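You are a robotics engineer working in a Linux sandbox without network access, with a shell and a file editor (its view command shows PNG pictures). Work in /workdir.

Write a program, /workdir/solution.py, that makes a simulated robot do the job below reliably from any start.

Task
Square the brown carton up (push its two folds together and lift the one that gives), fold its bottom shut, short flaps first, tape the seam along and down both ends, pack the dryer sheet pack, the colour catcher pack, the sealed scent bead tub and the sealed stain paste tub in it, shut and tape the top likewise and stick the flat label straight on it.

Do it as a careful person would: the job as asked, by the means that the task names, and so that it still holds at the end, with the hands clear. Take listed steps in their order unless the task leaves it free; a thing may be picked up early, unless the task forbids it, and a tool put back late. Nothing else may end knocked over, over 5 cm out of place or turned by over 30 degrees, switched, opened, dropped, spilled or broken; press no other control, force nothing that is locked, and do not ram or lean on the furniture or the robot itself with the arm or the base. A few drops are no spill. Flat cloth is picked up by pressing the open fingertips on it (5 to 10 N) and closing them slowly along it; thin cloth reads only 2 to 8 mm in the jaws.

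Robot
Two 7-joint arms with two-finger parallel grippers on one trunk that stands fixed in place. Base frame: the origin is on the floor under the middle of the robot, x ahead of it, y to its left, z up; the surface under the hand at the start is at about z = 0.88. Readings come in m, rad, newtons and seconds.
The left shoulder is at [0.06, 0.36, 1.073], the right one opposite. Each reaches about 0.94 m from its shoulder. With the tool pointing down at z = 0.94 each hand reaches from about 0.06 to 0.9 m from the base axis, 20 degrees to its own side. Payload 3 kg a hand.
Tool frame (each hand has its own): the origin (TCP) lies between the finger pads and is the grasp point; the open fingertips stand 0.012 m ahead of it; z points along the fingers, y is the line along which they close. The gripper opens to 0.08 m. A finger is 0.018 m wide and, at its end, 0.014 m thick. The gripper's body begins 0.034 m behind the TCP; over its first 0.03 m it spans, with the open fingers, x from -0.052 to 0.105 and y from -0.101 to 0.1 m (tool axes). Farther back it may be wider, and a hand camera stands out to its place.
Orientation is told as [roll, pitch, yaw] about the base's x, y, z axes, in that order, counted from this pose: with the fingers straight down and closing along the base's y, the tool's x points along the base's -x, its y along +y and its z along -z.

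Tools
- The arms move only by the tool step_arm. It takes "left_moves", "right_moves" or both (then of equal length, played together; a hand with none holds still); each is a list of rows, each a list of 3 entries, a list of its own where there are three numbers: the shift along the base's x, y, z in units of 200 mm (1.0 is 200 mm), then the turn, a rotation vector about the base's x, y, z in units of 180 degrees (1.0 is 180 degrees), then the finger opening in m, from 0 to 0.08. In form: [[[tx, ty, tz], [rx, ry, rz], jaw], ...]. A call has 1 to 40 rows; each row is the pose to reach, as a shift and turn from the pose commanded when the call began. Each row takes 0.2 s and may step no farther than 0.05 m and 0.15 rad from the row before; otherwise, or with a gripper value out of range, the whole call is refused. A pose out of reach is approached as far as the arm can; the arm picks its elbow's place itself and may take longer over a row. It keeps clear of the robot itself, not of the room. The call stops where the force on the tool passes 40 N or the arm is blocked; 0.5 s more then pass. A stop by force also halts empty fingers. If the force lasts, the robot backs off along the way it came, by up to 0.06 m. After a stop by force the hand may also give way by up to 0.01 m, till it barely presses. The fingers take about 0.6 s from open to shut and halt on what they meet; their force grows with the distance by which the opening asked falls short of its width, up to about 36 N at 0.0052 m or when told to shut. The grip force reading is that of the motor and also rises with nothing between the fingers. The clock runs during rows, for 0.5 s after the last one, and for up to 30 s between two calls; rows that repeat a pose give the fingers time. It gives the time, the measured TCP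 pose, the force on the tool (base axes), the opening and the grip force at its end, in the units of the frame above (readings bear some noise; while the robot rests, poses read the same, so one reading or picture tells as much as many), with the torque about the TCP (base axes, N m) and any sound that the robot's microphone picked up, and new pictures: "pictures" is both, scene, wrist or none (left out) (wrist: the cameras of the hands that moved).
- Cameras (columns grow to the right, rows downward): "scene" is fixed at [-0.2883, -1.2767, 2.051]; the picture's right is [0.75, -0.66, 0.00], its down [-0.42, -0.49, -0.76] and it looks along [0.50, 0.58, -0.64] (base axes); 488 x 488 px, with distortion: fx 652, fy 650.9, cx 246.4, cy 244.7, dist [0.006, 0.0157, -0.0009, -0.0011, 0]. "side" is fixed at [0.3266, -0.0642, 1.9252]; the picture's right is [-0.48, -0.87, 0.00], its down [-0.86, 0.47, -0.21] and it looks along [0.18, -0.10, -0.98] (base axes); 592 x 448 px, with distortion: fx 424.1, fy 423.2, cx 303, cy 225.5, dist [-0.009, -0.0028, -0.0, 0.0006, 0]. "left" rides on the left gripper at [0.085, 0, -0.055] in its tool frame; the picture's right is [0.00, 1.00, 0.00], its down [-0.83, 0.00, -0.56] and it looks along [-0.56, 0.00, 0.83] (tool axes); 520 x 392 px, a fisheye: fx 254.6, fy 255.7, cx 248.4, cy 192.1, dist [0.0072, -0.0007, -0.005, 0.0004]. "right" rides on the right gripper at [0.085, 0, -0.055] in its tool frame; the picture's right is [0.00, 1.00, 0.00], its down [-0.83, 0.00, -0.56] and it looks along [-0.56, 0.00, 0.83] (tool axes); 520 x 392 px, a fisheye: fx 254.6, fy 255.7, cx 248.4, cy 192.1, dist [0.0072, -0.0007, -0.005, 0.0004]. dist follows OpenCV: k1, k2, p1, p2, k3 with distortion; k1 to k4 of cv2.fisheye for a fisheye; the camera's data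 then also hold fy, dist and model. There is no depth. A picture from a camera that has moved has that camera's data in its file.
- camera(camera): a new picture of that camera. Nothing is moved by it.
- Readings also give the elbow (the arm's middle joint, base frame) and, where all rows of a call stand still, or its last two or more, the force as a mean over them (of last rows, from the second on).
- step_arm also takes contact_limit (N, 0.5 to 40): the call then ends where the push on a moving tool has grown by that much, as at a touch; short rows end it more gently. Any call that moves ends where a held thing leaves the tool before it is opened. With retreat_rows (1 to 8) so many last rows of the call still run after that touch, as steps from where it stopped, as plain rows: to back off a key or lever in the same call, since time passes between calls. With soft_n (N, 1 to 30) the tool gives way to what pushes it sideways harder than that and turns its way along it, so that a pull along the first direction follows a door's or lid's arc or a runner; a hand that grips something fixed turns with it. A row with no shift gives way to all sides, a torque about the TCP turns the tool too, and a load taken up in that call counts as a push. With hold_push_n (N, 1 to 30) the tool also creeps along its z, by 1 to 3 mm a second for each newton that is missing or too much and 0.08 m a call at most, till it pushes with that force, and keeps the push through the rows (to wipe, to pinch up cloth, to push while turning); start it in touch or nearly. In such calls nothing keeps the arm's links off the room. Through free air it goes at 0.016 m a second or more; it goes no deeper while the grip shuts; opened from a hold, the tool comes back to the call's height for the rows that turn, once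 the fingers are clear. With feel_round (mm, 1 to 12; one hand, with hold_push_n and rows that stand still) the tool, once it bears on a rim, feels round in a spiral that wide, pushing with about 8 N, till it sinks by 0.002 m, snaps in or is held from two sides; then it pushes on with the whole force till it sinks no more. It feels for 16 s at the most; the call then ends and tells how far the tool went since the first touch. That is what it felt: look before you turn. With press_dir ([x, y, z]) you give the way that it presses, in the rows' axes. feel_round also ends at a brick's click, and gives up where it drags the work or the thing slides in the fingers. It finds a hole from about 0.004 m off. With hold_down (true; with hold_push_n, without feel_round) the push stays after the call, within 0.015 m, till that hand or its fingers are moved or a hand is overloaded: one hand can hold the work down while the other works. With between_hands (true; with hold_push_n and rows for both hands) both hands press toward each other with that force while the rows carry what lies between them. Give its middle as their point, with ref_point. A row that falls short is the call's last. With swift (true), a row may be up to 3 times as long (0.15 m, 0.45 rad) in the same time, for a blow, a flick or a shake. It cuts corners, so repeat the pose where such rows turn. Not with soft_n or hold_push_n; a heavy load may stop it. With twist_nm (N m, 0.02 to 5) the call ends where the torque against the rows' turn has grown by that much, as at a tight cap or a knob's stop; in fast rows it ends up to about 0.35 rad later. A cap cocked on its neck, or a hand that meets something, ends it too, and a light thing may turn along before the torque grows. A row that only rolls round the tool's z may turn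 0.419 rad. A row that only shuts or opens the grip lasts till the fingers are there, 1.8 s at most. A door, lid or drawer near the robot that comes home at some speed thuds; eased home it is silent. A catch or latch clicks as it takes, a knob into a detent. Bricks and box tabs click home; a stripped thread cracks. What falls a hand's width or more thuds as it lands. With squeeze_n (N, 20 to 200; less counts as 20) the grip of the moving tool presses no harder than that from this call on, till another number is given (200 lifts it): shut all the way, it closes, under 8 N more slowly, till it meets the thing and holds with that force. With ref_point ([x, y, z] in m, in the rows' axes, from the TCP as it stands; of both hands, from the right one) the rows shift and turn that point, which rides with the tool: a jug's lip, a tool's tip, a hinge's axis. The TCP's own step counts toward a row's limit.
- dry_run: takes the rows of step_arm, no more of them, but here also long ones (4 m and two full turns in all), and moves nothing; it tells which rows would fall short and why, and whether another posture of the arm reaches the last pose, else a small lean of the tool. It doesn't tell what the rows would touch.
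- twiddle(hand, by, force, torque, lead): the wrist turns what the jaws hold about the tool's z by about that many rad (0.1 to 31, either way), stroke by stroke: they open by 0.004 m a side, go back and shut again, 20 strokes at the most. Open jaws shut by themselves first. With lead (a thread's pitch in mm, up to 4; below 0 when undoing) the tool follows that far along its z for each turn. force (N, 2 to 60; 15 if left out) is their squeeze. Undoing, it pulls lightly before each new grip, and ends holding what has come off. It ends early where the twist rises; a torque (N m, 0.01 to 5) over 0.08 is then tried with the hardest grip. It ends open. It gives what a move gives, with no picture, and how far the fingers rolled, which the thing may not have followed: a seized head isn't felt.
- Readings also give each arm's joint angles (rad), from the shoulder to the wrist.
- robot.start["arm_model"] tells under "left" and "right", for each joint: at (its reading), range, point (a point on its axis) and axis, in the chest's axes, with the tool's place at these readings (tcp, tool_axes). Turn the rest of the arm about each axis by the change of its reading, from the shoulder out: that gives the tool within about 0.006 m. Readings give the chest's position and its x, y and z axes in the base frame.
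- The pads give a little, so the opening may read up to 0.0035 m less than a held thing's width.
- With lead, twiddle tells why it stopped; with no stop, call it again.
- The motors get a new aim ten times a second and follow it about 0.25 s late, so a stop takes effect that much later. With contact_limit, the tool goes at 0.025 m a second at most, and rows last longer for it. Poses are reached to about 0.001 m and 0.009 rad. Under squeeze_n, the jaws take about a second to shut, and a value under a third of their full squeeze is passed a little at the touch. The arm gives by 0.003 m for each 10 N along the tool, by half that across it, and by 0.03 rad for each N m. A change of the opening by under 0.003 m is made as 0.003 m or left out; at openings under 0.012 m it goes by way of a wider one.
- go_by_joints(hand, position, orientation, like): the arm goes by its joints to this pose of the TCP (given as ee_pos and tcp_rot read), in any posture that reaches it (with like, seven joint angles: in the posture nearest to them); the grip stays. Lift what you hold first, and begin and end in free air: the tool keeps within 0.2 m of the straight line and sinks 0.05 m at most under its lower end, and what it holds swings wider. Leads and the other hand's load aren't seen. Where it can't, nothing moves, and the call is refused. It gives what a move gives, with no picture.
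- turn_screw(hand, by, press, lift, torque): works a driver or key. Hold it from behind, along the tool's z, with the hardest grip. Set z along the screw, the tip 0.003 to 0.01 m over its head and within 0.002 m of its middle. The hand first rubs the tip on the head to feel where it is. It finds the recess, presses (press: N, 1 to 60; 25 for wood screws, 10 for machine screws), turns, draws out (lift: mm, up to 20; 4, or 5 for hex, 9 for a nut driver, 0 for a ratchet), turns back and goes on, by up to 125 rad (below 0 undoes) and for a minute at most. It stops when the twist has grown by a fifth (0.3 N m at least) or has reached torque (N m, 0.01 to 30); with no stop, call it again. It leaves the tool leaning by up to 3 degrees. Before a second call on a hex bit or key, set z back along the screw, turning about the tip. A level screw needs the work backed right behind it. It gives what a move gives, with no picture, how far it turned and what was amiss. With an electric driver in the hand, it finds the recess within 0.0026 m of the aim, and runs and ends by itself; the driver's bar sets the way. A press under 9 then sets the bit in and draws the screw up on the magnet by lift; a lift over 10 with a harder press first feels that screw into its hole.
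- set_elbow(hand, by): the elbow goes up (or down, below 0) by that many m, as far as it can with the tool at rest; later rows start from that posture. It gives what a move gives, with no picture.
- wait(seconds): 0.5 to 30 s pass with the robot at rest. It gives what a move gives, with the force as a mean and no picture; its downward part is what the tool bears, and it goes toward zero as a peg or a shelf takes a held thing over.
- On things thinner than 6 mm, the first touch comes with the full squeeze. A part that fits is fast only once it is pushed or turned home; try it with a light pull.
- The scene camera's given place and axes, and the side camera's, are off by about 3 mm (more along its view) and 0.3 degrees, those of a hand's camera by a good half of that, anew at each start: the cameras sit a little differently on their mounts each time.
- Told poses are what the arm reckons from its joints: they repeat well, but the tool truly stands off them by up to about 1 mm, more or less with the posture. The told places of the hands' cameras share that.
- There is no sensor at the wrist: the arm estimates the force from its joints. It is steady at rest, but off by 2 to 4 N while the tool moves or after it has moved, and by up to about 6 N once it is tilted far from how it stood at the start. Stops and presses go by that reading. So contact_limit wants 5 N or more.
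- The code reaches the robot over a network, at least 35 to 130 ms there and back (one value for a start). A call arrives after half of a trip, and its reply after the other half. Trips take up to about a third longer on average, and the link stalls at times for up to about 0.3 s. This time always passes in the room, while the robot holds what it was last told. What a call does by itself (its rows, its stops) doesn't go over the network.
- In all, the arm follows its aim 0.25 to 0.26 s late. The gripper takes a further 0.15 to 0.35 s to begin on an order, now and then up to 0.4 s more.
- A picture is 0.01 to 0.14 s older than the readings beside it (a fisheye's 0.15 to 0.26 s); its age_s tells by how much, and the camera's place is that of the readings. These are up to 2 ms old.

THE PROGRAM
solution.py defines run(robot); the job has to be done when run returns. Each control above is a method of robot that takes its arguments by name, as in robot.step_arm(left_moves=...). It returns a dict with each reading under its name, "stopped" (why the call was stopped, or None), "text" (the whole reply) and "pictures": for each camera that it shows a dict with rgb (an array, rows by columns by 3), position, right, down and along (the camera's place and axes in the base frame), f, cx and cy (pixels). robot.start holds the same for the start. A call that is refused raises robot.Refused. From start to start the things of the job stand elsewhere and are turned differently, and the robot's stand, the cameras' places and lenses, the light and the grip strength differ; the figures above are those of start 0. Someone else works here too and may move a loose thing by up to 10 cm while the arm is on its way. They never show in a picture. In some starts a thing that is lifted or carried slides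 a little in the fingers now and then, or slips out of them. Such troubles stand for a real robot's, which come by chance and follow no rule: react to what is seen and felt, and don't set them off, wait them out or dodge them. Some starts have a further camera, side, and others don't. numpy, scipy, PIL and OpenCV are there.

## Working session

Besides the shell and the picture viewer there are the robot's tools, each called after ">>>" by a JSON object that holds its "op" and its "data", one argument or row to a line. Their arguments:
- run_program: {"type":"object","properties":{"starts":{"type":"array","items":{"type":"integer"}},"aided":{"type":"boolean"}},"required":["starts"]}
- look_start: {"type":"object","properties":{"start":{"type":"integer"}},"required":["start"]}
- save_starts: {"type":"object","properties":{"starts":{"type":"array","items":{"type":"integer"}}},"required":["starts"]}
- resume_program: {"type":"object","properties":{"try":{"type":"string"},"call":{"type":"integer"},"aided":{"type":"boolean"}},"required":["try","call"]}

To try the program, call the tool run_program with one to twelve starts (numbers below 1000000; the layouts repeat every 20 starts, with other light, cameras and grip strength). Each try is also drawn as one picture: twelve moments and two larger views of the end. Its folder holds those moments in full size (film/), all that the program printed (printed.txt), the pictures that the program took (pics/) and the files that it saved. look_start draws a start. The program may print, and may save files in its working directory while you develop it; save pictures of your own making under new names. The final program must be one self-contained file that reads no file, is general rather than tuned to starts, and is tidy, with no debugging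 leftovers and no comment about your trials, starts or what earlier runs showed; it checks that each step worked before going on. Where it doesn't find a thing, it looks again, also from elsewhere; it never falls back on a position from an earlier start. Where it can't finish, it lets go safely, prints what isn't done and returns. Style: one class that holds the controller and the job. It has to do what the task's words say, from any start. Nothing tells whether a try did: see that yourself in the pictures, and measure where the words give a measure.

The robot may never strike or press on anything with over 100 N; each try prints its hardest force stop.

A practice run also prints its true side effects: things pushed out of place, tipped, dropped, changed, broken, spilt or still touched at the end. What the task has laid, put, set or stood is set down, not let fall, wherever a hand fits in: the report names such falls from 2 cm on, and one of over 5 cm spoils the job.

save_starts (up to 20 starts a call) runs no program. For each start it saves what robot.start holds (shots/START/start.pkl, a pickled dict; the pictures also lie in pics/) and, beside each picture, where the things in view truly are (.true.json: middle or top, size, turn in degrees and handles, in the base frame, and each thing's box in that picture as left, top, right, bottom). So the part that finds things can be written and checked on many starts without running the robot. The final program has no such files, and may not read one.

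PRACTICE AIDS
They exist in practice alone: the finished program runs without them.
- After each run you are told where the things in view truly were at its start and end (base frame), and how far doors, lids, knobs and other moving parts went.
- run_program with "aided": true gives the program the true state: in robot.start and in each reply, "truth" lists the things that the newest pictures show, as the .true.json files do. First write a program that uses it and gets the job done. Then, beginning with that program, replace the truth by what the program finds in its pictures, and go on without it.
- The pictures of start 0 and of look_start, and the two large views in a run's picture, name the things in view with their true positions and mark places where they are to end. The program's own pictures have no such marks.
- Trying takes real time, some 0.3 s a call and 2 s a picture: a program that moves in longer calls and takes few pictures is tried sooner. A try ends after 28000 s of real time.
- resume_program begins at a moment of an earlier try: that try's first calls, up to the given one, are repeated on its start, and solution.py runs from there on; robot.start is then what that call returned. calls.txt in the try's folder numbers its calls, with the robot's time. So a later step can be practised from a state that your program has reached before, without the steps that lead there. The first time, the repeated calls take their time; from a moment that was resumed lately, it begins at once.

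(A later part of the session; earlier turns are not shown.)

>>> {"op": "run_program", "data": {
  "starts": [108,109,114,104,111,116,118,105,106,113,117,102]
}}

```text
start 108: the program ran to its end; ended at 1054 s after 464 calls; force stops 0; side effects: none; picture: runs/087_start108/film.png
truly, at the start (base frame, m): brown carton middle [0.654, -0.091, 0.882], turned -88.0 degrees; dryer sheet pack middle [0.62, 0.225, 0.917], turned -90.0 degrees; brown carton inside top [0.614, -0.093, 0.976], turned -88.0 degrees; colour catcher pack middle [0.62, 0.115, 0.915], turned -90.0 degrees; sealed scent bead tub middle [0.54, 0.225, 0.916], turned -90.0 degrees; sealed stain paste tub middle [0.54, 0.115, 0.912], turned -90.0 degrees; flat label middle [0.74, 0.17, 0.967], turned -90.0 degrees; label feeder middle [0.766, 0.17, 0.929], turned -90.0 degrees; supplies work board middle [0.665, 0.17, 0.886], turned -90.0 degrees; brown carton back bottom flap middle [0.568, -0.279, 0.892], turned to 0.0 degrees (shut 90.0, open 0.0); brown carton left bottom flap middle [0.565, -0.082, 0.889], turned to 0.0 degrees (shut 90.0, open 0.0); brown carton front bottom flap middle [0.561, -0.095, 0.882], turned to 0.0 degrees (shut 90.0, open 0.0); brown carton right bottom flap middle [0.572, -0.292, 0.885], turned to -0.0 degrees (shut 90.0, open 0.0); brown carton back wall middle [0.66, -0.276, 0.892], turned to 178.0 degrees (shut 90.0, open 0.0); brown carton left wall middle [0.653, -0.079, 0.889], turned to 2.0 degrees (shut 90.0, open 0.0); brown carton right wall middle [0.661, -0.289, 0.885], turned to 2.0 degrees (shut 90.0, open 0.0)
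truly, at the end (base frame, m): brown carton middle [0.593, -0.065, 0.927], turned -15.0 degrees; dryer sheet pack middle [0.594, -0.205, 0.912], turned -105.0 degrees; brown carton inside top [0.569, -0.156, 0.888], turned -15.0 degrees; colour catcher pack middle [0.523, -0.184, 0.91], turned 75.0 degrees; sealed scent bead tub middle [0.619, -0.131, 0.911], turned 30.0 degrees; sealed stain paste tub middle [0.54, -0.104, 0.907], turned -64.0 degrees; flat label middle [0.578, -0.118, 0.975], turned -106.0 degrees; brown carton right top flap middle [0.627, -0.172, 0.969], turned to 89.9 degrees (shut 90.0, open 0.0); brown carton front top flap middle [0.581, -0.11, 0.973], turned to 90.2 degrees (shut 90.0, open 0.0); brown carton back top flap middle [0.557, -0.202, 0.973], turned to 90.2 degrees (shut 90.0, open 0.0); brown carton left top flap middle [0.511, -0.141, 0.969], turned to 89.9 degrees (shut 90.0, open 0.0); brown carton right wall middle [0.673, -0.184, 0.927], turned to 89.9 degrees (shut 90.0, open 0.0); brown carton left wall middle [0.466, -0.129, 0.927], turned to 89.9 degrees (shut 90.0, open 0.0); brown carton back wall middle [0.545, -0.248, 0.927], turned to 90.1 degrees (shut 90.0, open 0.0); brown carton front bottom flap middle [0.581, -0.11, 0.882], turned to 90.0 degrees (shut 90.0, open 0.0); brown carton back bottom flap middle [0.557, -0.202, 0.882], turned to 90.0 degrees (shut 90.0, open 0.0)
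truly, parts that move: brown carton back bottom flap turns from 90 (shut) to 0 (open) degrees: 0 at the start, 0 to 90.3 on the way, 90 at the end; brown carton left bottom flap turns from 90 (shut) to 0 (open) degrees: 0 at the start, 0 to 90 on the way, 89.7 at the end; brown carton front bottom flap turns from 90 (shut) to 0 (open) degrees: 0 at the start, 0 to 90.3 on the way, 90 at the end; brown carton right bottom flap turns from 90 (shut) to 0 (open) degrees: -0 at the start, -0 to 90 on the way, 89.7 at the end; brown carton back wall turns from 90 (shut) to 0 (open) degrees: 178 at the start, 48.1 to 178 on the way, 90.1 at the end; brown carton left wall turns from 90 (shut) to 0 (open) degrees: 2 at the start, 2 to 131.9 on the way, 89.9 at the end; brown carton right wall turns from 90 (shut) to 0 (open) degrees: 2 at the start, 2 to 131.9 on the way, 89.9 at the end; brown carton left top flap turns from 90 (shut) to 0 (open) degrees: 0 at the start, -121 to 90 on the way, 89.9 at the end
Trouble: stopped in row 5 (right hand): the held thing left the tool; the commanded pose is now the measured one.
Done.

start 109: the program ran to its end; ended at 1068 s after 452 calls; force stops 0; side effects: none; picture: runs/087_start109/film.png
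truly, at the start (base frame, m): brown carton middle [0.608, -0.086, 0.882], turned -85.0 degrees; dryer sheet pack middle [0.637, 0.229, 0.917], turned -90.0 degrees; brown carton inside top [0.568, -0.089, 0.976], turned -85.0 degrees; colour catcher pack middle [0.636, 0.119, 0.915], turned -90.0 degrees; sealed scent bead tub middle [0.557, 0.229, 0.916], turned -90.0 degrees; sealed stain paste tub middle [0.556, 0.119, 0.912], turned -90.0 degrees; flat label middle [0.757, 0.173, 0.967], turned -90.0 degrees; brown carton left bottom flap middle [0.518, -0.081, 0.889], turned to 0.0 degrees (shut 90.0, open 0.0); brown carton front bottom flap middle [0.516, -0.094, 0.882], turned to 0.0 degrees (shut 90.0, open 0.0); brown carton left wall middle [0.607, -0.073, 0.889], turned to 2.0 degrees (shut 90.0, open 0.0); brown carton back bottom flap middle [0.531, -0.278, 0.892], turned to 0.0 degrees (shut 90.0, open 0.0); supplies work board middle [0.682, 0.173, 0.886], turned -90.0 degrees; brown carton right bottom flap middle [0.536, -0.29, 0.885], turned to -0.0 degrees (shut 90.0, open 0.0); label feeder middle [0.783, 0.173, 0.929], turned -90.0 degrees; brown carton back wall middle [0.623, -0.27, 0.892], turned to 178.0 degrees (shut 90.0, open 0.0); brown carton right wall middle [0.624, -0.283, 0.885], turned to 2.0 degrees (shut 90.0, open 0.0)
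truly, at the end (base frame, m): brown carton middle [0.598, -0.059, 0.927], turned -8.0 degrees; dryer sheet pack middle [0.617, -0.198, 0.912], turned -99.0 degrees; brown carton inside top [0.585, -0.153, 0.888], turned -8.0 degrees; colour catcher pack middle [0.544, -0.184, 0.91], turned 82.0 degrees; sealed scent bead tub middle [0.636, -0.12, 0.911], turned 38.0 degrees; sealed stain paste tub middle [0.553, -0.106, 0.907], turned -70.0 degrees; flat label middle [0.588, -0.11, 0.975], turned -99.0 degrees; brown carton right top flap middle [0.644, -0.161, 0.969], turned to 90.0 degrees (shut 90.0, open 0.0); brown carton front top flap middle [0.592, -0.106, 0.973], turned to 90.2 degrees (shut 90.0, open 0.0); brown carton back top flap middle [0.578, -0.2, 0.973], turned to 90.2 degrees (shut 90.0, open 0.0); brown carton left top flap middle [0.526, -0.144, 0.969], turned to 90.0 degrees (shut 90.0, open 0.0); brown carton right wall middle [0.691, -0.168, 0.927], turned to 89.9 degrees (shut 90.0, open 0.0); brown carton left wall middle [0.479, -0.138, 0.927], turned to 89.9 degrees (shut 90.0, open 0.0); brown carton back wall middle [0.572, -0.246, 0.927], turned to 90.1 degrees (shut 90.0, open 0.0); brown carton front bottom flap middle [0.592, -0.106, 0.882], turned to 90.0 degrees (shut 90.0, open 0.0); brown carton back bottom flap middle [0.578, -0.2, 0.882], turned to 90.0 degrees (shut 90.0, open 0.0)
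truly, parts that move: brown carton left bottom flap turns from 90 (shut) to 0 (open) degrees: 0 at the start, 0 to 90 on the way, 89.7 at the end; brown carton front bottom flap turns from 90 (shut) to 0 (open) degrees: 0 at the start, 0 to 90.3 on the way, 90 at the end; brown carton left wall turns from 90 (shut) to 0 (open) degrees: 2 at the start, 2 to 133.2 on the way, 89.9 at the end; brown carton back bottom flap turns from 90 (shut) to 0 (open) degrees: 0 at the start, 0 to 90.3 on the way, 90 at the end; brown carton right bottom flap turns from 90 (shut) to 0 (open) degrees: -0 at the start, -0 to 90 on the way, 89.7 at the end; brown carton back wall turns from 90 (shut) to 0 (open) degrees: 178 at the start, 46.8 to 178 on the way, 90.1 at the end; brown carton right wall turns from 90 (shut) to 0 (open) degrees: 2 at the start, 2 to 133.2 on the way, 89.9 at the end; brown carton left top flap turns from 90 (shut) to 0 (open) degrees: 0 at the start, -122.5 to 91.7 on the way, 90 at the end
Done.

start 114: the program ran to its end; ended at 1036 s after 445 calls; force stops 0; side effects: none; picture: runs/087_start114/film.png
truly, at the start (base frame, m): brown carton middle [0.582, -0.021, 0.882], turned -87.0 degrees; dryer sheet pack middle [0.57, 0.275, 0.917], turned -90.0 degrees; brown carton inside top [0.543, -0.023, 0.976], turned -87.0 degrees; colour catcher pack middle [0.57, 0.165, 0.915], turned -90.0 degrees; sealed scent bead tub middle [0.49, 0.275, 0.916], turned -90.0 degrees; sealed stain paste tub middle [0.49, 0.165, 0.912], turned -90.0 degrees; flat label middle [0.69, 0.22, 0.967], turned -90.0 degrees; supplies work board middle [0.615, 0.22, 0.886], turned -90.0 degrees; label feeder middle [0.716, 0.22, 0.929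], turned -90.0 degrees; brown carton back bottom flap middle [0.499, -0.211, 0.892], turned to 0.0 degrees (shut 90.0, open 0.0); brown carton back wall middle [0.592, -0.206, 0.892], turned to 178.0 degrees (shut 90.0, open 0.0); brown carton right bottom flap middle [0.504, -0.223, 0.885], turned to -0.0 degrees (shut 90.0, open 0.0); brown carton right wall middle [0.593, -0.219, 0.885], turned to 2.0 degrees (shut 90.0, open 0.0); brown carton left bottom flap middle [0.493, -0.013, 0.889], turned to 0.0 degrees (shut 90.0, open 0.0); brown carton front bottom flap middle [0.49, -0.026, 0.882], turned to 0.0 degrees (shut 90.0, open 0.0); brown carton back top flap middle [0.684, -0.201, 0.892], turned to 0.0 degrees (shut 90.0, open 0.0)
truly, at the end (base frame, m): brown carton middle [0.552, -0.014, 0.927], turned -11.0 degrees; dryer sheet pack middle [0.564, -0.155, 0.912], turned -101.0 degrees; brown carton inside top [0.534, -0.107, 0.888], turned -11.0 degrees; colour catcher pack middle [0.492, -0.138, 0.91], turned 79.0 degrees; sealed scent bead tub middle [0.585, -0.077, 0.911], turned 35.0 degrees; sealed stain paste tub middle [0.504, -0.059, 0.907], turned -59.0 degrees; flat label middle [0.542, -0.064, 0.975], turned -101.0 degrees; brown carton right top flap middle [0.593, -0.118, 0.969], turned to 89.9 degrees (shut 90.0, open 0.0); brown carton front top flap middle [0.543, -0.061, 0.973], turned to 90.2 degrees (shut 90.0, open 0.0); brown carton back top flap middle [0.526, -0.154, 0.973], turned to 90.2 degrees (shut 90.0, open 0.0); brown carton left top flap middle [0.475, -0.096, 0.969], turned to 89.9 degrees (shut 90.0, open 0.0); brown carton right wall middle [0.639, -0.127, 0.927], turned to 89.9 degrees (shut 90.0, open 0.0);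 brown carton left wall middle [0.429, -0.087, 0.927], turned to 89.9 degrees (shut 90.0, open 0.0); brown carton back wall middle [0.517, -0.2, 0.927], turned to 90.1 degrees (shut 90.0, open 0.0); brown carton front bottom flap middle [0.543, -0.061, 0.882], turned to 90.0 degrees (shut 90.0, open 0.0); brown carton back bottom flap middle [0.526, -0.154, 0.882], turned to 90.0 degrees (shut 90.0, open 0.0)
truly, parts that move: brown carton back bottom flap turns from 90 (shut) to 0 (open) degrees: 0 at the start, 0 to 90.3 on the way, 90 at the end; brown carton back wall turns from 90 (shut) to 0 (open) degrees: 178 at the start, 47.2 to 178 on the way, 90.1 at the end; brown carton right bottom flap turns from 90 (shut) to 0 (open) degrees: -0 at the start, -0 to 90 on the way, 89.7 at the end; brown carton right wall turns from 90 (shut) to 0 (open) degrees: 2 at the start, 2 to 132.8 on the way, 89.9 at the end; brown carton left bottom flap turns from 90 (shut) to 0 (open) degrees: 0 at the start, 0 to 90 on the way, 89.7 at the end; brown carton front bottom flap turns from 90 (shut) to 0 (open) degrees: 0 at the start, 0 to 90.3 on the way, 90 at the end; brown carton back top flap turns from 90 (shut) to 0 (open) degrees: 0 at the start, -1 to 90.3 on the way, 90.2 at the end; brown carton left wall turns from 90 (shut) to 0 (open) degrees: 2 at the start, 2 to 132.8 on the way, 89.9 at the end
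Done.

start 104: the program ran to its end; ended at 1030 s after 441 calls; force stops 0; side effects: none; picture: runs/087_start104/film.png
truly, at the start (base frame, m): brown carton middle [0.437, -0.205, 0.882], turned -78.0 degrees; dryer sheet pack middle [0.47, 0.125, 0.917], turned -90.0 degrees; brown carton inside top [0.398, -0.214, 0.976], turned -78.0 degrees; colour catcher pack middle [0.47, 0.015, 0.915], turned -90.0 degrees; sealed scent bead tub middle [0.39, 0.125, 0.916], turned -90.0 degrees; sealed stain paste tub middle [0.39, 0.015, 0.912], turned -90.0 degrees; flat label middle [0.59, 0.07, 0.967], turned -90.0 degrees; label feeder middle [0.616, 0.07, 0.929], turned -90.0 degrees; supplies work board middle [0.515, 0.07, 0.886], turned -90.0 degrees; brown carton back wall middle [0.475, -0.386, 0.892], turned to 178.0 degrees (shut 90.0, open 0.0); brown carton back top flap middle [0.566, -0.367, 0.892], turned to 0.0 degrees (shut 90.0, open 0.0); brown carton back bottom flap middle [0.385, -0.405, 0.892], turned to 0.0 degrees (shut 90.0, open 0.0); carton leaflet middle [0.756, -0.266, 1.013], turned -90.0 degrees; red tape gun middle [0.512, -0.601, 0.921], turned 8.0 degrees; brown carton left top flap middle [0.521, -0.175, 0.889], turned to 0.0 degrees (shut 90.0, open 0.0); brown carton left wall middle [0.434, -0.193, 0.889], turned to 2.0 degrees (shut 90.0, open 0.0)
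truly, at the end (base frame, m): brown carton middle [0.467, -0.161, 0.927], turned -10.0 degrees; dryer sheet pack middle [0.481, -0.299, 0.912], turned 81.0 degrees; brown carton inside top [0.451, -0.254, 0.888], turned -10.0 degrees; colour catcher pack middle [0.409, -0.287, 0.91], turned 80.0 degrees; sealed scent bead tub middle [0.501, -0.223, 0.911], turned -54.0 degrees; sealed stain paste tub middle [0.417, -0.207, 0.907], turned -60.0 degrees; flat label middle [0.462, -0.214, 0.975], turned -101.0 degrees; brown carton right top flap middle [0.51, -0.264, 0.969], turned to 90.0 degrees (shut 90.0, open 0.0); brown carton front top flap middle [0.459, -0.207, 0.973], turned to 90.2 degrees (shut 90.0, open 0.0); brown carton back top flap middle [0.444, -0.301, 0.973], turned to 90.2 degrees (shut 90.0, open 0.0); brown carton left top flap middle [0.392, -0.244, 0.969], turned to 90.0 degrees (shut 90.0, open 0.0); brown carton right wall middle [0.557, -0.272, 0.927], turned to 89.9 degrees (shut 90.0, open 0.0); brown carton left wall middle [0.346, -0.236, 0.927], turned to 89.9 degrees (shut 90.0, open 0.0); brown carton back wall middle [0.436, -0.347, 0.927], turned to 90.1 degrees (shut 90.0, open 0.0); brown carton front bottom flap middle [0.459, -0.207, 0.882], turned to 90.0 degrees (shut 90.0, open 0.0); brown carton back bottom flap middle [0.444, -0.301, 0.882], turned to 90.0 degrees (shut 90.0, open 0.0)
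truly, parts that move: brown carton back wall turns from 90 (shut) to 0 (open) degrees: 178 at the start, 47.6 to 178 on the way, 90.1 at the end; brown carton back top flap turns from 90 (shut) to 0 (open) degrees: 0 at the start, -0.5 to 90.3 on the way, 90.2 at the end; brown carton back bottom flap turns from 90 (shut) to 0 (open) degrees: 0 at the start, -0.6 to 90.3 on the way, 90 at the end; brown carton left top flap turns from 90 (shut) to 0 (open) degrees: 0 at the start, -121.2 to 90.4 on the way, 90 at the end; brown carton left wall turns from 90 (shut) to 0 (open) degrees: 2 at the start, 2 to 132.4 on the way, 89.9 at the end; brown carton front top flap turns from 90 (shut) to 0 (open) degrees: 0 at the start, -3.6 to 90.3 on the way, 90.2 at the end; brown carton left bottom flap turns from 90 (shut) to 0 (open) degrees: 0 at the start, 0 to 90 on the way, 89.7 at the end; brown carton front bottom flap turns from 90 (shut) to 0 (open) degrees: 0 at the start, -0.6 to 90.3 on the way, 90 at the end
Done.

start 111: the program ran to its end; ended at 1009 s after 442 calls; force stops 0; side effects: none; picture: runs/087_start111/film.png
truly, at the start (base frame, m): brown carton middle [0.553, -0.233, 0.882], turned -89.0 degrees; dryer sheet pack middle [0.52, 0.075, 0.917], turned -90.0 degrees; brown carton inside top [0.513, -0.234, 0.976], turned -89.0 degrees; colour catcher pack middle [0.52, -0.035, 0.915], turned -90.0 degrees; sealed scent bead tub middle [0.44, 0.075, 0.916], turned -90.0 degrees; sealed stain paste tub middle [0.44, -0.035, 0.912], turned -90.0 degrees; flat label middle [0.64, 0.02, 0.967], turned -90.0 degrees; label feeder middle [0.666, 0.02, 0.929], turned -90.0 degrees; brown carton back wall middle [0.557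, -0.418, 0.892], turned to 178.0 degrees (shut 90.0, open 0.0); brown carton back bottom flap middle [0.464, -0.42, 0.892], turned to 0.0 degrees (shut 90.0, open 0.0); brown carton left bottom flap middle [0.464, -0.223, 0.889], turned to 0.0 degrees (shut 90.0, open 0.0); brown carton left wall middle [0.553, -0.221, 0.889], turned to 2.0 degrees (shut 90.0, open 0.0); brown carton front bottom flap middle [0.46, -0.235, 0.882], turned to 0.0 degrees (shut 90.0, open 0.0); supplies work board middle [0.565, 0.02, 0.886], turned -90.0 degrees; brown carton back top flap middle [0.649, -0.416, 0.892], turned to 0.0 degrees (shut 90.0, open 0.0); brown carton left top flap middle [0.641, -0.219, 0.889], turned to 0.0 degrees (shut 90.0, open 0.0)
truly, at the end (base frame, m): brown carton middle [0.514, -0.213, 0.927], turned -9.0 degrees; dryer sheet pack middle [0.531, -0.354, 0.912], turned 81.0 degrees; brown carton inside top [0.501, -0.306, 0.888], turned -9.0 degrees; colour catcher pack middle [0.458, -0.34, 0.91], turned 81.0 degrees; sealed scent bead tub middle [0.548, -0.273, 0.911], turned -68.0 degrees; sealed stain paste tub middle [0.468, -0.261, 0.907], turned -72.0 degrees; flat label middle [0.506, -0.265, 0.975], turned -100.0 degrees; brown carton right top flap middle [0.56, -0.315, 0.969], turned to 90.0 degrees (shut 90.0, open 0.0); brown carton front top flap middle [0.508, -0.259, 0.973], turned to 90.2 degrees (shut 90.0, open 0.0); brown carton back top flap middle [0.494, -0.353, 0.973], turned to 90.2 degrees (shut 90.0, open 0.0); brown carton left top flap middle [0.441, -0.297, 0.969], turned to 90.0 degrees (shut 90.0, open 0.0); brown carton right wall middle [0.606, -0.322, 0.927], turned to 89.9 degrees (shut 90.0, open 0.0); brown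 carton left wall middle [0.395, -0.29, 0.927], turned to 89.9 degrees (shut 90.0, open 0.0); brown carton back wall middle [0.487, -0.399, 0.927], turned to 90.1 degrees (shut 90.0, open 0.0); brown carton front bottom flap middle [0.508, -0.259, 0.882], turned to 90.0 degrees (shut 90.0, open 0.0); brown carton back bottom flap middle [0.494, -0.353, 0.882], turned to 90.0 degrees (shut 90.0, open 0.0)
truly, parts that move: brown carton back wall turns from 90 (shut) to 0 (open) degrees: 178 at the start, 47.1 to 178 on the way, 90.1 at the end; brown carton back bottom flap turns from 90 (shut) to 0 (open) degrees: 0 at the start, 0 to 90.3 on the way, 90 at the end; brown carton left bottom flap turns from 90 (shut) to 0 (open) degrees: 0 at the start, 0 to 90 on the way, 89.7 at the end; brown carton left wall turns from 90 (shut) to 0 (open) degrees: 2 at the start, 2 to 132.9 on the way, 89.9 at the end; brown carton front bottom flap turns from 90 (shut) to 0 (open) degrees: 0 at the start, 0 to 90.3 on the way, 90 at the end; brown carton back top flap turns from 90 (shut) to 0 (open) degrees: 0 at the start, -1.7 to 90.3 on the way, 90.2 at the end; brown carton left top flap turns from 90 (shut) to 0 (open) degrees: 0 at the start, -120.9 to 92 on the way, 90 at the end; brown carton front top flap turns from 90 (shut) to 0 (open) degrees: 0 at the start, -1.6 to 90.3 on the way, 90.2 at the end
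Done.

start 116: the program ran to its end; ended at 1029 s after 443 calls; force stops 0; side effects: none; picture: runs/087_start116/film.png
truly, at the start (base frame, m): brown carton middle [0.574, -0.225, 0.882], turned -84.0 degrees; dryer sheet pack middle [0.57, 0.075, 0.917], turned -90.0 degrees; brown carton inside top [0.535, -0.23, 0.976], turned -84.0 degrees; colour catcher pack middle [0.57, -0.035, 0.915], turned -90.0 degrees; sealed scent bead tub middle [0.49, 0.075, 0.916], turned -90.0 degrees; sealed stain paste tub middle [0.49, -0.035, 0.912], turned -90.0 degrees; flat label middle [0.69, 0.02, 0.967], turned -90.0 degrees; label feeder middle [0.716, 0.02, 0.929], turned -90.0 degrees; brown carton back bottom flap middle [0.503, -0.419, 0.892], turned to 0.0 degrees (shut 90.0, open 0.0); brown carton right bottom flap middle [0.508, -0.432, 0.885], turned to -0.0 degrees (shut 90.0, open 0.0); brown carton back wall middle [0.595, -0.409, 0.892], turned to 178.0 degrees (shut 90.0, open 0.0); brown carton right wall middle [0.596, -0.422, 0.885], turned to 2.0 degrees (shut 90.0, open 0.0); supplies work board middle [0.615, 0.02, 0.886], turned -90.0 degrees; brown carton back top flap middle [0.687, -0.399, 0.892], turned to 0.0 degrees (shut 90.0, open 0.0); weighing tray middle [0.73, 0.37, 0.886], turned -90.0 degrees; brown carton right top flap middle [0.684, -0.412, 0.885], turned to -0.0 degrees (shut 90.0, open 0.0)
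truly, at the end (base frame, m): brown carton middle [0.548, -0.212, 0.927], turned -10.0 degrees; dryer sheet pack middle [0.561, -0.353, 0.912], turned 80.0 degrees; brown carton inside top [0.532, -0.304, 0.888], turned -10.0 degrees; colour catcher pack middle [0.489, -0.338, 0.91], turned 80.0 degrees; sealed scent bead tub middle [0.582, -0.271, 0.911], turned -55.0 degrees; sealed stain paste tub middle [0.496, -0.256, 0.907], turned -57.0 degrees; flat label middle [0.537, -0.266, 0.975], turned -101.0 degrees; brown carton right top flap middle [0.591, -0.315, 0.969], turned to 89.9 degrees (shut 90.0, open 0.0); brown carton front top flap middle [0.54, -0.258, 0.973], turned to 90.2 degrees (shut 90.0, open 0.0); brown carton back top flap middle [0.524, -0.351, 0.973], turned to 90.2 degrees (shut 90.0, open 0.0); brown carton left top flap middle [0.473, -0.294, 0.969], turned to 89.9 degrees (shut 90.0, open 0.0); brown carton right wall middle [0.637, -0.323, 0.927], turned to 89.9 degrees (shut 90.0, open 0.0); brown carton left wall middle [0.426, -0.287, 0.927], turned to 89.9 degrees (shut 90.0, open 0.0); brown carton back wall middle [0.516, -0.398, 0.927], turned to 90.1 degrees (shut 90.0, open 0.0); brown carton front bottom flap middle [0.54, -0.258, 0.882], turned to 90.0 degrees (shut 90.0, open 0.0); brown carton back bottom flap middle [0.524, -0.351, 0.882], turned to 90.0 degrees (shut 90.0, open 0.0)
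truly, parts that move: brown carton back bottom flap turns from 90 (shut) to 0 (open) degrees: 0 at the start, 0 to 90.3 on the way, 90 at the end; brown carton right bottom flap turns from 90 (shut) to 0 (open) degrees: -0 at the start, -0 to 90 on the way, 89.7 at the end; brown carton back wall turns from 90 (shut) to 0 (open) degrees: 178 at the start, 46.9 to 178 on the way, 90.1 at the end; brown carton right wall turns from 90 (shut) to 0 (open) degrees: 2 at the start, 2 to 133.1 on the way, 89.9 at the end; brown carton back top flap turns from 90 (shut) to 0 (open) degrees: 0 at the start, -0.8 to 90.3 on the way, 90.2 at the end; brown carton right top flap turns from 90 (shut) to 0 (open) degrees: -0 at the start, -122.4 to 90 on the way, 89.9 at the end; brown carton left wall turns from 90 (shut) to 0 (open) degrees: 2 at the start, 2 to 133.1 on the way, 89.9 at the end; brown carton left top flap turns from 90 (shut) to 0 (open) degrees: 0 at the start, -121.1 to 90.4 on the way, 89.9 at the end
Done.

start 118: the program ran to its end; ended at 1093 s after 511 calls; force stops 0; side effects: none; picture: runs/087_start118/film.png
truly, at the start (base frame, m): brown carton middle [0.485, -0.085, 0.882], turned -90.0 degrees; dryer sheet pack middle [0.47, 0.225, 0.917], turned -90.0 degrees; brown carton inside top [0.445, -0.085, 0.976], turned -90.0 degrees; colour catcher pack middle [0.47, 0.115, 0.915], turned -90.0 degrees; sealed scent bead tub middle [0.39, 0.225, 0.916], turned -90.0 degrees; sealed stain paste tub middle [0.39, 0.115, 0.912], turned -90.0 degrees; flat label middle [0.59, 0.17, 0.967], turned -90.0 degrees; carton leaflet middle [0.756, -0.166, 1.013], turned -90.0 degrees; label feeder middle [0.616, 0.17, 0.929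], turned -90.0 degrees; supplies work board middle [0.515, 0.17, 0.886], turned -90.0 degrees; brown carton back top flap middle [0.578, -0.27, 0.892], turned to 0.0 degrees (shut 90.0, open 0.0); brown carton right top flap middle [0.574, -0.282, 0.885], turned to -0.0 degrees (shut 90.0, open 0.0); brown carton left top flap middle [0.574, -0.072, 0.889], turned to 0.0 degrees (shut 90.0, open 0.0); brown carton front top flap middle [0.578, -0.085, 0.882], turned to 0.0 degrees (shut 90.0, open 0.0); brown carton back wall middle [0.485, -0.27, 0.892], turned to 178.0 degrees (shut 90.0, open 0.0); brown carton right wall middle [0.485, -0.283, 0.885], turned to 2.0 degrees (shut 90.0, open 0.0)
truly, at the end (base frame, m): brown carton middle [0.465, -0.06, 0.927], turned -8.0 degrees; dryer sheet pack middle [0.481, -0.198, 0.912], turned -98.0 degrees; brown carton inside top [0.452, -0.153, 0.888], turned -8.0 degrees; colour catcher pack middle [0.41, -0.188, 0.91], turned 82.0 degrees; sealed scent bead tub middle [0.5, -0.119, 0.911], turned 53.0 degrees; sealed stain paste tub middle [0.417, -0.106, 0.907], turned -56.0 degrees; flat label middle [0.456, -0.11, 0.975], turned -100.0 degrees; brown carton right top flap middle [0.511, -0.162, 0.969], turned to 90.0 degrees (shut 90.0, open 0.0); brown carton front top flap middle [0.459, -0.106, 0.973], turned to 90.2 degrees (shut 90.0, open 0.0); brown carton back top flap middle [0.445, -0.2, 0.973], turned to 90.2 degrees (shut 90.0, open 0.0); brown carton left top flap middle [0.393, -0.145, 0.969], turned to 90.0 degrees (shut 90.0, open 0.0); brown carton right wall middle [0.558, -0.169, 0.927], turned to 89.9 degrees (shut 90.0, open 0.0); brown carton left wall middle [0.346, -0.138, 0.927], turned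 to 89.9 degrees (shut 90.0, open 0.0); brown carton back wall middle [0.439, -0.247, 0.927], turned to 90.1 degrees (shut 90.0, open 0.0); brown carton front bottom flap middle [0.459, -0.106, 0.882], turned to 90.0 degrees (shut 90.0, open 0.0); brown carton back bottom flap middle [0.445, -0.2, 0.882], turned to 90.0 degrees (shut 90.0, open 0.0)
truly, parts that move: brown carton back top flap turns from 90 (shut) to 0 (open) degrees: 0 at the start, -1 to 90.3 on the way, 90.2 at the end; brown carton right top flap turns from 90 (shut) to 0 (open) degrees: -0 at the start, -122.2 to 90.9 on the way, 90 at the end; brown carton left top flap turns from 90 (shut) to 0 (open) degrees: 0 at the start, -121.2 to 91.9 on the way, 90 at the end; brown carton front top flap turns from 90 (shut) to 0 (open) degrees: 0 at the start, -2.3 to 90.3 on the way, 90.2 at the end; brown carton back wall turns from 90 (shut) to 0 (open) degrees: 178 at the start, 47.2 to 178 on the way, 90.1 at the end; brown carton right wall turns from 90 (shut) to 0 (open) degrees: 2 at the start, 2 to 132.8 on the way, 89.9 at the end; brown carton left wall turns from 90 (shut) to 0 (open) degrees: 2 at the start, 2 to 132.8 on the way, 89.9 at the end; brown carton left bottom flap turns from 90 (shut) to 0 (open) degrees: 0 at the start, 0 to 90 on the way, 89.7 at the end
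Trouble: stopped in row 1 (left hand): the held thing left the tool; the commanded pose is now the measured one.
Trouble: stopped in row 5 (left hand): the held thing left the tool; the commanded pose is now the measured one.
Trouble: stopped in row 4 (left hand): the held thing left the tool; the commanded pose is now the measured one.
Done.

start 105: the program ran to its end; ended at 1027 s after 442 calls; force stops 0; side effects: none; picture: runs/087_start105/film.png
truly, at the start (base frame, m): brown carton middle [0.582, -0.219, 0.882], turned -97.0 degrees; dryer sheet pack middle [0.57, 0.125, 0.917], turned -90.0 degrees; brown carton inside top [0.543, -0.214, 0.976], turned -97.0 degrees; colour catcher pack middle [0.57, 0.015, 0.915], turned -90.0 degrees; sealed scent bead tub middle [0.49, 0.125, 0.916], turned -90.0 degrees; sealed stain paste tub middle [0.49, 0.015, 0.912], turned -90.0 degrees; flat label middle [0.69, 0.07, 0.967], turned -90.0 degrees; supplies work board middle [0.615, 0.07, 0.886], turned -90.0 degrees; brown carton left bottom flap middle [0.496, -0.196, 0.889], turned to 0.0 degrees (shut 90.0, open 0.0); brown carton front bottom flap middle [0.49, -0.208, 0.882], turned to 0.0 degrees (shut 90.0, open 0.0); brown carton left wall middle [0.584, -0.206, 0.889], turned to 2.0 degrees (shut 90.0, open 0.0); brown carton back bottom flap middle [0.468, -0.391, 0.892], turned to 0.0 degrees (shut 90.0, open 0.0); brown carton back wall middle [0.56, -0.402, 0.892], turned to 178.0 degrees (shut 90.0, open 0.0); brown carton right bottom flap middle [0.471, -0.404, 0.885], turned to -0.0 degrees (shut 90.0, open 0.0); label feeder middle [0.716, 0.07, 0.929], turned -90.0 degrees; brown carton right wall middle [0.559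, -0.415, 0.885], turned to 2.0 degrees (shut 90.0, open 0.0)
truly, at the end (base frame, m): brown carton middle [0.546, -0.164, 0.927], turned -9.0 degrees; dryer sheet pack middle [0.561, -0.302, 0.912], turned 80.0 degrees; brown carton inside top [0.531, -0.257, 0.888], turned -9.0 degrees; colour catcher pack middle [0.488, -0.291, 0.91], turned 81.0 degrees; sealed scent bead tub middle [0.581, -0.224, 0.911], turned -69.0 degrees; sealed stain paste tub middle [0.498, -0.211, 0.907], turned -56.0 degrees; flat label middle [0.538, -0.216, 0.975], turned -101.0 degrees; brown carton right top flap middle [0.59, -0.267, 0.969], turned to 90.0 degrees (shut 90.0, open 0.0); brown carton front top flap middle [0.539, -0.21, 0.973], turned to 90.2 degrees (shut 90.0, open 0.0); brown carton back top flap middle [0.523, -0.304, 0.973], turned to 90.2 degrees (shut 90.0, open 0.0); brown carton left top flap middle [0.472, -0.247, 0.969], turned to 90.0 degrees (shut 90.0, open 0.0); brown carton right wall middle [0.636, -0.275, 0.927], turned to 89.8 degrees (shut 90.0, open 0.0); brown carton left wall middle [0.426, -0.24, 0.927], turned to 89.8 degrees (shut 90.0, open 0.0); brown carton back wall middle [0.516, -0.35, 0.927], turned to 90.2 degrees (shut 90.0, open 0.0); brown carton front bottom flap middle [0.539, -0.21, 0.882], turned to 90.0 degrees (shut 90.0, open 0.0); brown carton back bottom flap middle [0.523, -0.304, 0.882], turned to 90.0 degrees (shut 90.0, open 0.0)
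truly, parts that move: brown carton left bottom flap turns from 90 (shut) to 0 (open) degrees: 0 at the start, 0 to 90 on the way, 89.7 at the end; brown carton front bottom flap turns from 90 (shut) to 0 (open) degrees: 0 at the start, 0 to 90.3 on the way, 90 at the end; brown carton left wall turns from 90 (shut) to 0 (open) degrees: 2 at the start, 2 to 133.3 on the way, 89.8 at the end; brown carton back bottom flap turns from 90 (shut) to 0 (open) degrees: 0 at the start, 0 to 90.3 on the way, 90 at the end; brown carton back wall turns from 90 (shut) to 0 (open) degrees: 178 at the start, 46.7 to 178 on the way, 90.2 at the end; brown carton right bottom flap turns from 90 (shut) to 0 (open) degrees: -0 at the start, -0 to 90 on the way, 89.7 at the end; brown carton right wall turns from 90 (shut) to 0 (open) degrees: 2 at the start, 2 to 133.3 on the way, 89.8 at the end; brown carton back top flap turns from 90 (shut) to 0 (open) degrees: 0 at the start, -1.9 to 90.3 on the way, 90.2 at the end
Done.

start 106: the program ran to its end; ended at 998 s after 443 calls; force stops 0; side effects: none; picture: runs/087_start106/film.png
truly, at the start (base frame, m): brown carton middle [0.521, -0.093, 0.882], turned -81.0 degrees; dryer sheet pack middle [0.52, 0.225, 0.917], turned -90.0 degrees; brown carton inside top [0.482, -0.099, 0.976], turned -81.0 degrees; colour catcher pack middle [0.52, 0.115, 0.915], turned -90.0 degrees; sealed scent bead tub middle [0.44, 0.225, 0.916], turned -90.0 degrees; sealed stain paste tub middle [0.44, 0.115, 0.912], turned -90.0 degrees; flat label middle [0.64, 0.17, 0.967], turned -90.0 degrees; label feeder middle [0.666, 0.17, 0.929], turned -90.0 degrees; supplies work board middle [0.565, 0.17, 0.886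], turned -90.0 degrees; carton leaflet middle [0.806, -0.166, 1.013], turned -90.0 degrees; brown carton left top flap middle [0.607, -0.066, 0.889], turned to 0.0 degrees (shut 90.0, open 0.0); brown carton front top flap middle [0.613, -0.078, 0.882], turned to 0.0 degrees (shut 90.0, open 0.0); brown carton back top flap middle [0.642, -0.261, 0.892], turned to 0.0 degrees (shut 90.0, open 0.0); brown carton left wall middle [0.519, -0.08, 0.889], turned to 2.0 degrees (shut 90.0, open 0.0); brown carton back wall middle [0.55, -0.275, 0.892], turned to 178.0 degrees (shut 90.0, open 0.0); brown carton right top flap middle [0.64, -0.274, 0.885], turned to -0.0 degrees (shut 90.0, open 0.0)
truly, at the end (base frame, m): brown carton middle [0.514, -0.064, 0.927], turned -9.0 degrees; dryer sheet pack middle [0.529, -0.204, 0.912], turned -99.0 degrees; brown carton inside top [0.499, -0.157, 0.888], turned -9.0 degrees; colour catcher pack middle [0.458, -0.19, 0.91], turned 81.0 degrees; sealed scent bead tub middle [0.548, -0.125, 0.911], turned 37.0 degrees; sealed stain paste tub middle [0.467, -0.111, 0.907], turned -74.0 degrees; flat label middle [0.505, -0.117, 0.975], turned -99.0 degrees; brown carton right top flap middle [0.559, -0.166, 0.969], turned to 90.0 degrees (shut 90.0, open 0.0); brown carton front top flap middle [0.507, -0.11, 0.973], turned to 90.2 degrees (shut 90.0, open 0.0); brown carton back top flap middle [0.492, -0.204, 0.973], turned to 90.2 degrees (shut 90.0, open 0.0); brown carton left top flap middle [0.44, -0.148, 0.969], turned to 90.0 degrees (shut 90.0, open 0.0); brown carton right wall middle [0.605, -0.174, 0.927], turned to 89.9 degrees (shut 90.0, open 0.0); brown carton left wall middle [0.394, -0.141, 0.927], turned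 to 89.9 degrees (shut 90.0, open 0.0); brown carton back wall middle [0.485, -0.25, 0.927], turned to 90.1 degrees (shut 90.0, open 0.0); brown carton front bottom flap middle [0.507, -0.11, 0.882], turned to 90.0 degrees (shut 90.0, open 0.0); brown carton back bottom flap middle [0.492, -0.204, 0.882], turned to 90.0 degrees (shut 90.0, open 0.0)
truly, parts that move: brown carton left top flap turns from 90 (shut) to 0 (open) degrees: 0 at the start, -122.1 to 91.6 on the way, 90 at the end; brown carton front top flap turns from 90 (shut) to 0 (open) degrees: 0 at the start, -2.7 to 90.3 on the way, 90.2 at the end; brown carton back top flap turns from 90 (shut) to 0 (open) degrees: 0 at the start, -0.6 to 90.3 on the way, 90.2 at the end; brown carton left wall turns from 90 (shut) to 0 (open) degrees: 2 at the start, 2 to 132.6 on the way, 89.9 at the end; brown carton back wall turns from 90 (shut) to 0 (open) degrees: 178 at the start, 47.4 to 178 on the way, 90.1 at the end; brown carton right top flap turns from 90 (shut) to 0 (open) degrees: -0 at the start, -121.8 to 92.3 on the way, 90 at the end; brown carton left bottom flap turns from 90 (shut) to 0 (open) degrees: 0 at the start, 0 to 90 on the way, 89.7 at the end; brown carton front bottom flap turns from 90 (shut) to 0 (open) degrees: 0 at the start, 0 to 90.3 on the way, 90 at the end
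Done.

start 113: the program ran to its end; ended at 1019 s after 441 calls; force stops 0; side effects: none; picture: runs/087_start113/film.png
truly, at the start (base frame, m): brown carton middle [0.504, -0.136, 0.882], turned -95.0 degrees; dryer sheet pack middle [0.511, 0.178, 0.917], turned -90.0 degrees; brown carton inside top [0.465, -0.132, 0.976], turned -95.0 degrees; colour catcher pack middle [0.511, 0.068, 0.915], turned -90.0 degrees; sealed scent bead tub middle [0.431, 0.178, 0.916], turned -90.0 degrees; sealed stain paste tub middle [0.431, 0.068, 0.912], turned -90.0 degrees; flat label middle [0.631, 0.123, 0.967], turned -90.0 degrees; brown carton back wall middle [0.487, -0.32, 0.892], turned to 178.0 degrees (shut 90.0, open 0.0); brown carton back top flap middle [0.58, -0.328, 0.892], turned to 0.0 degrees (shut 90.0, open 0.0); brown carton left wall middle [0.505, -0.123, 0.889], turned to 2.0 degrees (shut 90.0, open 0.0); brown carton left top flap middle [0.594, -0.131, 0.889], turned to 0.0 degrees (shut 90.0, open 0.0); brown carton right wall middle [0.486, -0.333, 0.885], turned to 2.0 degrees (shut 90.0, open 0.0); label feeder middle [0.657, 0.123, 0.929], turned -90.0 degrees; brown carton front top flap middle [0.596, -0.144, 0.882], turned to 0.0 degrees (shut 90.0, open 0.0); brown carton right top flap middle [0.575, -0.34, 0.885], turned to -0.0 degrees (shut 90.0, open 0.0); brown carton back bottom flap middle [0.395, -0.311, 0.892], turned to 0.0 degrees (shut 90.0, open 0.0)
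truly, at the end (base frame, m): brown carton middle [0.509, -0.111, 0.927], turned -9.0 degrees; dryer sheet pack middle [0.524, -0.251, 0.912], turned 80.0 degrees; brown carton inside top [0.494, -0.204, 0.888], turned -9.0 degrees; colour catcher pack middle [0.454, -0.24, 0.91], turned 81.0 degrees; sealed scent bead tub middle [0.545, -0.172, 0.911], turned -68.0 degrees; sealed stain paste tub middle [0.462, -0.157, 0.907], turned -57.0 degrees; flat label middle [0.505, -0.16, 0.975], turned -99.0 degrees; brown carton right top flap middle [0.554, -0.214, 0.969], turned to 90.0 degrees (shut 90.0, open 0.0); brown carton front top flap middle [0.502, -0.158, 0.973], turned to 90.2 degrees (shut 90.0, open 0.0); brown carton back top flap middle [0.487, -0.251, 0.973], turned to 90.2 degrees (shut 90.0, open 0.0); brown carton left top flap middle [0.435, -0.195, 0.969], turned to 90.0 degrees (shut 90.0, open 0.0); brown carton right wall middle [0.6, -0.221, 0.927], turned to 89.9 degrees (shut 90.0, open 0.0); brown carton left wall middle [0.389, -0.188, 0.927], turned to 89.9 degrees (shut 90.0, open 0.0); brown carton back wall middle [0.48, -0.298, 0.927], turned to 90.1 degrees (shut 90.0, open 0.0); brown carton front bottom flap middle [0.502, -0.158, 0.882], turned to 90.0 degrees (shut 90.0, open 0.0); brown carton back bottom flap middle [0.487, -0.251, 0.882], turned to 90.0 degrees (shut 90.0, open 0.0)
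truly, parts that move: brown carton back wall turns from 90 (shut) to 0 (open) degrees: 178 at the start, 46.3 to 178 on the way, 90.1 at the end; brown carton back top flap turns from 90 (shut) to 0 (open) degrees: 0 at the start, -2.4 to 90.3 on the way, 90.2 at the end; brown carton left wall turns from 90 (shut) to 0 (open) degrees: 2 at the start, 2 to 133.7 on the way, 89.9 at the end; brown carton left top flap turns from 90 (shut) to 0 (open) degrees: 0 at the start, -119.7 to 92.1 on the way, 90 at the end; brown carton right wall turns from 90 (shut) to 0 (open) degrees: 2 at the start, 2 to 133.7 on the way, 89.9 at the end; brown carton front top flap turns from 90 (shut) to 0 (open) degrees: 0 at the start, -3 to 90.3 on the way, 90.2 at the end; brown carton right top flap turns from 90 (shut) to 0 (open) degrees: -0 at the start, -125.4 to 92.1 on the way, 90 at the end; brown carton back bottom flap turns from 90 (shut) to 0 (open) degrees: 0 at the start, 0 to 90.3 on the way, 90 at the end
Done.

start 117: the program ran to its end; ended at 1029 s after 460 calls; force stops 0; side effects: none; picture: runs/087_start117/film.png
truly, at the start (base frame, m): brown carton middle [0.543, -0.065, 0.882], turned -87.0 degrees; dryer sheet pack middle [0.57, 0.225, 0.917], turned -90.0 degrees; brown carton inside top [0.504, -0.067, 0.976], turned -87.0 degrees; colour catcher pack middle [0.57, 0.115, 0.915], turned -90.0 degrees; sealed scent bead tub middle [0.49, 0.225, 0.916], turned -90.0 degrees; sealed stain paste tub middle [0.49, 0.115, 0.912], turned -90.0 degrees; flat label middle [0.69, 0.17, 0.967], turned -90.0 degrees; label feeder middle [0.716, 0.17, 0.929], turned -90.0 degrees; supplies work board middle [0.615, 0.17, 0.886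], turned -90.0 degrees; brown carton back wall middle [0.552, -0.25, 0.892], turned to 178.0 degrees (shut 90.0, open 0.0); brown carton right wall middle [0.552, -0.262, 0.885], turned to 2.0 degrees (shut 90.0, open 0.0); brown carton back top flap middle [0.644, -0.245, 0.892], turned to 0.0 degrees (shut 90.0, open 0.0); brown carton back bottom flap middle [0.459, -0.254, 0.892], turned to 0.0 degrees (shut 90.0, open 0.0); brown carton left wall middle [0.543, -0.052, 0.889], turned to 2.0 degrees (shut 90.0, open 0.0); brown carton right top flap middle [0.641, -0.258, 0.885], turned to -0.0 degrees (shut 90.0, open 0.0); brown carton right bottom flap middle [0.464, -0.266, 0.885], turned to -0.0 degrees (shut 90.0, open 0.0)
truly, at the end (base frame, m): brown carton middle [0.546, -0.061, 0.927], turned -9.0 degrees; dryer sheet pack middle [0.559, -0.201, 0.912], turned -100.0 degrees; colour catcher pack middle [0.488, -0.186, 0.91], turned 80.0 degrees; sealed scent bead tub middle [0.58, -0.124, 0.911], turned -37.0 degrees; sealed stain paste tub middle [0.498, -0.108, 0.907], turned -72.0 degrees; flat label middle [0.537, -0.113, 0.975], turned -101.0 degrees; brown carton right top flap middle [0.59, -0.164, 0.969], turned to 89.9 degrees (shut 90.0, open 0.0); brown carton front top flap middle [0.538, -0.107, 0.973], turned to 90.2 degrees (shut 90.0, open 0.0); brown carton back top flap middle [0.523, -0.201, 0.973], turned to 90.2 degrees (shut 90.0, open 0.0); brown carton left top flap middle [0.472, -0.144, 0.969], turned to 89.9 degrees (shut 90.0, open 0.0); brown carton right wall middle [0.636, -0.172, 0.927], turned to 89.9 degrees (shut 90.0, open 0.0); brown carton left wall middle [0.425, -0.137, 0.927], turned to 89.9 degrees (shut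 90.0, open 0.0); brown carton back wall middle [0.515, -0.247, 0.927], turned to 90.1 degrees (shut 90.0, open 0.0); brown carton front bottom flap middle [0.538, -0.107, 0.882], turned to 90.0 degrees (shut 90.0, open 0.0); brown carton back bottom flap middle [0.523, -0.201, 0.882], turned to 90.0 degrees (shut 90.0, open 0.0); brown carton left bottom flap middle [0.472, -0.144, 0.885], turned to 89.7 degrees (shut 90.0, open 0.0)
truly, parts that move: brown carton back wall turns from 90 (shut) to 0 (open) degrees: 178 at the start, 46.9 to 178 on the way, 90.1 at the end; brown carton right wall turns from 90 (shut) to 0 (open) degrees: 2 at the start, 2 to 133.2 on the way, 89.9 at the end; brown carton back top flap turns from 90 (shut) to 0 (open) degrees: 0 at the start, -1.4 to 90.3 on the way, 90.2 at the end; brown carton back bottom flap turns from 90 (shut) to 0 (open) degrees: 0 at the start, 0 to 90.3 on the way, 90 at the end; brown carton left wall turns from 90 (shut) to 0 (open) degrees: 2 at the start, 2 to 133.1 on the way, 89.9 at the end; brown carton right top flap turns from 90 (shut) to 0 (open) degrees: -0 at the start, -122.9 to 90.3 on the way, 89.9 at the end; brown carton right bottom flap turns from 90 (shut) to 0 (open) degrees: -0 at the start, -0 to 90 on the way, 89.7 at the end; brown carton left bottom flap turns from 90 (shut) to 0 (open) degrees: 0 at the start, 0 to 90 on the way, 89.7 at the end
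Trouble: the scent bead tub has moved.
Done.

start 102: the program ran to its end; ended at 1020 s after 459 calls; force stops 0; side effects: none; picture: runs/087_start102/film.png
truly, at the start (base frame, m): brown carton middle [0.535, -0.235, 0.882], turned -90.0 degrees; dryer sheet pack middle [0.52, 0.075, 0.917], turned -90.0 degrees; brown carton inside top [0.495, -0.235, 0.976], turned -90.0 degrees; colour catcher pack middle [0.52, -0.035, 0.915], turned -90.0 degrees; sealed scent bead tub middle [0.44, 0.075, 0.916], turned -90.0 degrees; sealed stain paste tub middle [0.44, -0.035, 0.912], turned -90.0 degrees; flat label middle [0.64, 0.02, 0.967], turned -90.0 degrees; brown carton back wall middle [0.535, -0.42, 0.892], turned to 178.0 degrees (shut 90.0, open 0.0); brown carton back top flap middle [0.628, -0.42, 0.892], turned to 0.0 degrees (shut 90.0, open 0.0); brown carton back bottom flap middle [0.442, -0.42, 0.892], turned to 0.0 degrees (shut 90.0, open 0.0); red tape gun middle [0.549, -0.65, 0.921], turned 0.0 degrees; supplies work board middle [0.565, 0.02, 0.886], turned -90.0 degrees; label feeder middle [0.666, 0.02, 0.929], turned -90.0 degrees; tape gun work board middle [0.555, -0.65, 0.886], turned -90.0 degrees; brown carton left wall middle [0.535, -0.222, 0.889], turned to 2.0 degrees (shut 90.0, open 0.0); carton leaflet middle [0.806, -0.316, 1.013], turned -90.0 degrees
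truly, at the end (base frame, m): brown carton middle [0.519, -0.214, 0.927], turned -9.0 degrees; dryer sheet pack middle [0.534, -0.356, 0.912], turned 80.0 degrees; brown carton inside top [0.504, -0.307, 0.888], turned -9.0 degrees; colour catcher pack middle [0.462, -0.343, 0.91], turned 80.0 degrees; sealed scent bead tub middle [0.555, -0.279, 0.911], turned -54.0 degrees; sealed stain paste tub middle [0.472, -0.264, 0.907], turned -71.0 degrees; flat label middle [0.514, -0.263, 0.975], turned -100.0 degrees; brown carton right top flap middle [0.563, -0.317, 0.969], turned to 90.0 degrees (shut 90.0, open 0.0); brown carton front top flap middle [0.511, -0.26, 0.973], turned to 90.2 degrees (shut 90.0, open 0.0); brown carton back top flap middle [0.496, -0.354, 0.973], turned to 90.2 degrees (shut 90.0, open 0.0); brown carton left top flap middle [0.445, -0.298, 0.969], turned to 90.0 degrees (shut 90.0, open 0.0); brown carton right wall middle [0.609, -0.324, 0.927], turned to 89.9 degrees (shut 90.0, open 0.0); brown carton left wall middle [0.398, -0.29, 0.927], turned to 89.9 degrees (shut 90.0, open 0.0); brown carton back wall middle [0.489, -0.4, 0.927], turned to 90.1 degrees (shut 90.0, open 0.0); brown carton front bottom flap middle [0.511, -0.26, 0.882], turned to 90.0 degrees (shut 90.0, open 0.0); brown carton back bottom flap middle [0.496, -0.354, 0.882], turned to 90.0 degrees (shut 90.0, open 0.0)
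truly, parts that move: brown carton back wall turns from 90 (shut) to 0 (open) degrees: 178 at the start, 46.9 to 178 on the way, 90.1 at the end; brown carton back top flap turns from 90 (shut) to 0 (open) degrees: 0 at the start, -1.2 to 90.3 on the way, 90.2 at the end; brown carton back bottom flap turns from 90 (shut) to 0 (open) degrees: 0 at the start, 0 to 90.3 on the way, 90 at the end; brown carton left wall turns from 90 (shut) to 0 (open) degrees: 2 at the start, 2 to 133.1 on the way, 89.9 at the end; brown carton left bottom flap turns from 90 (shut) to 0 (open) degrees: 0 at the start, 0 to 90 on the way, 89.7 at the end; brown carton left top flap turns from 90 (shut) to 0 (open) degrees: 0 at the start, -121 to 91.3 on the way, 90 at the end; brown carton front bottom flap turns from 90 (shut) to 0 (open) degrees: 0 at the start, 0 to 90.3 on the way, 90 at the end; brown carton front top flap turns from 90 (shut) to 0 (open) degrees: 0 at the start, -3.4 to 90.3 on the way, 90.2 at the end
Trouble: stopped in row 1 (right hand): the held thing left the tool; the commanded pose is now the measured one.
Done.
```

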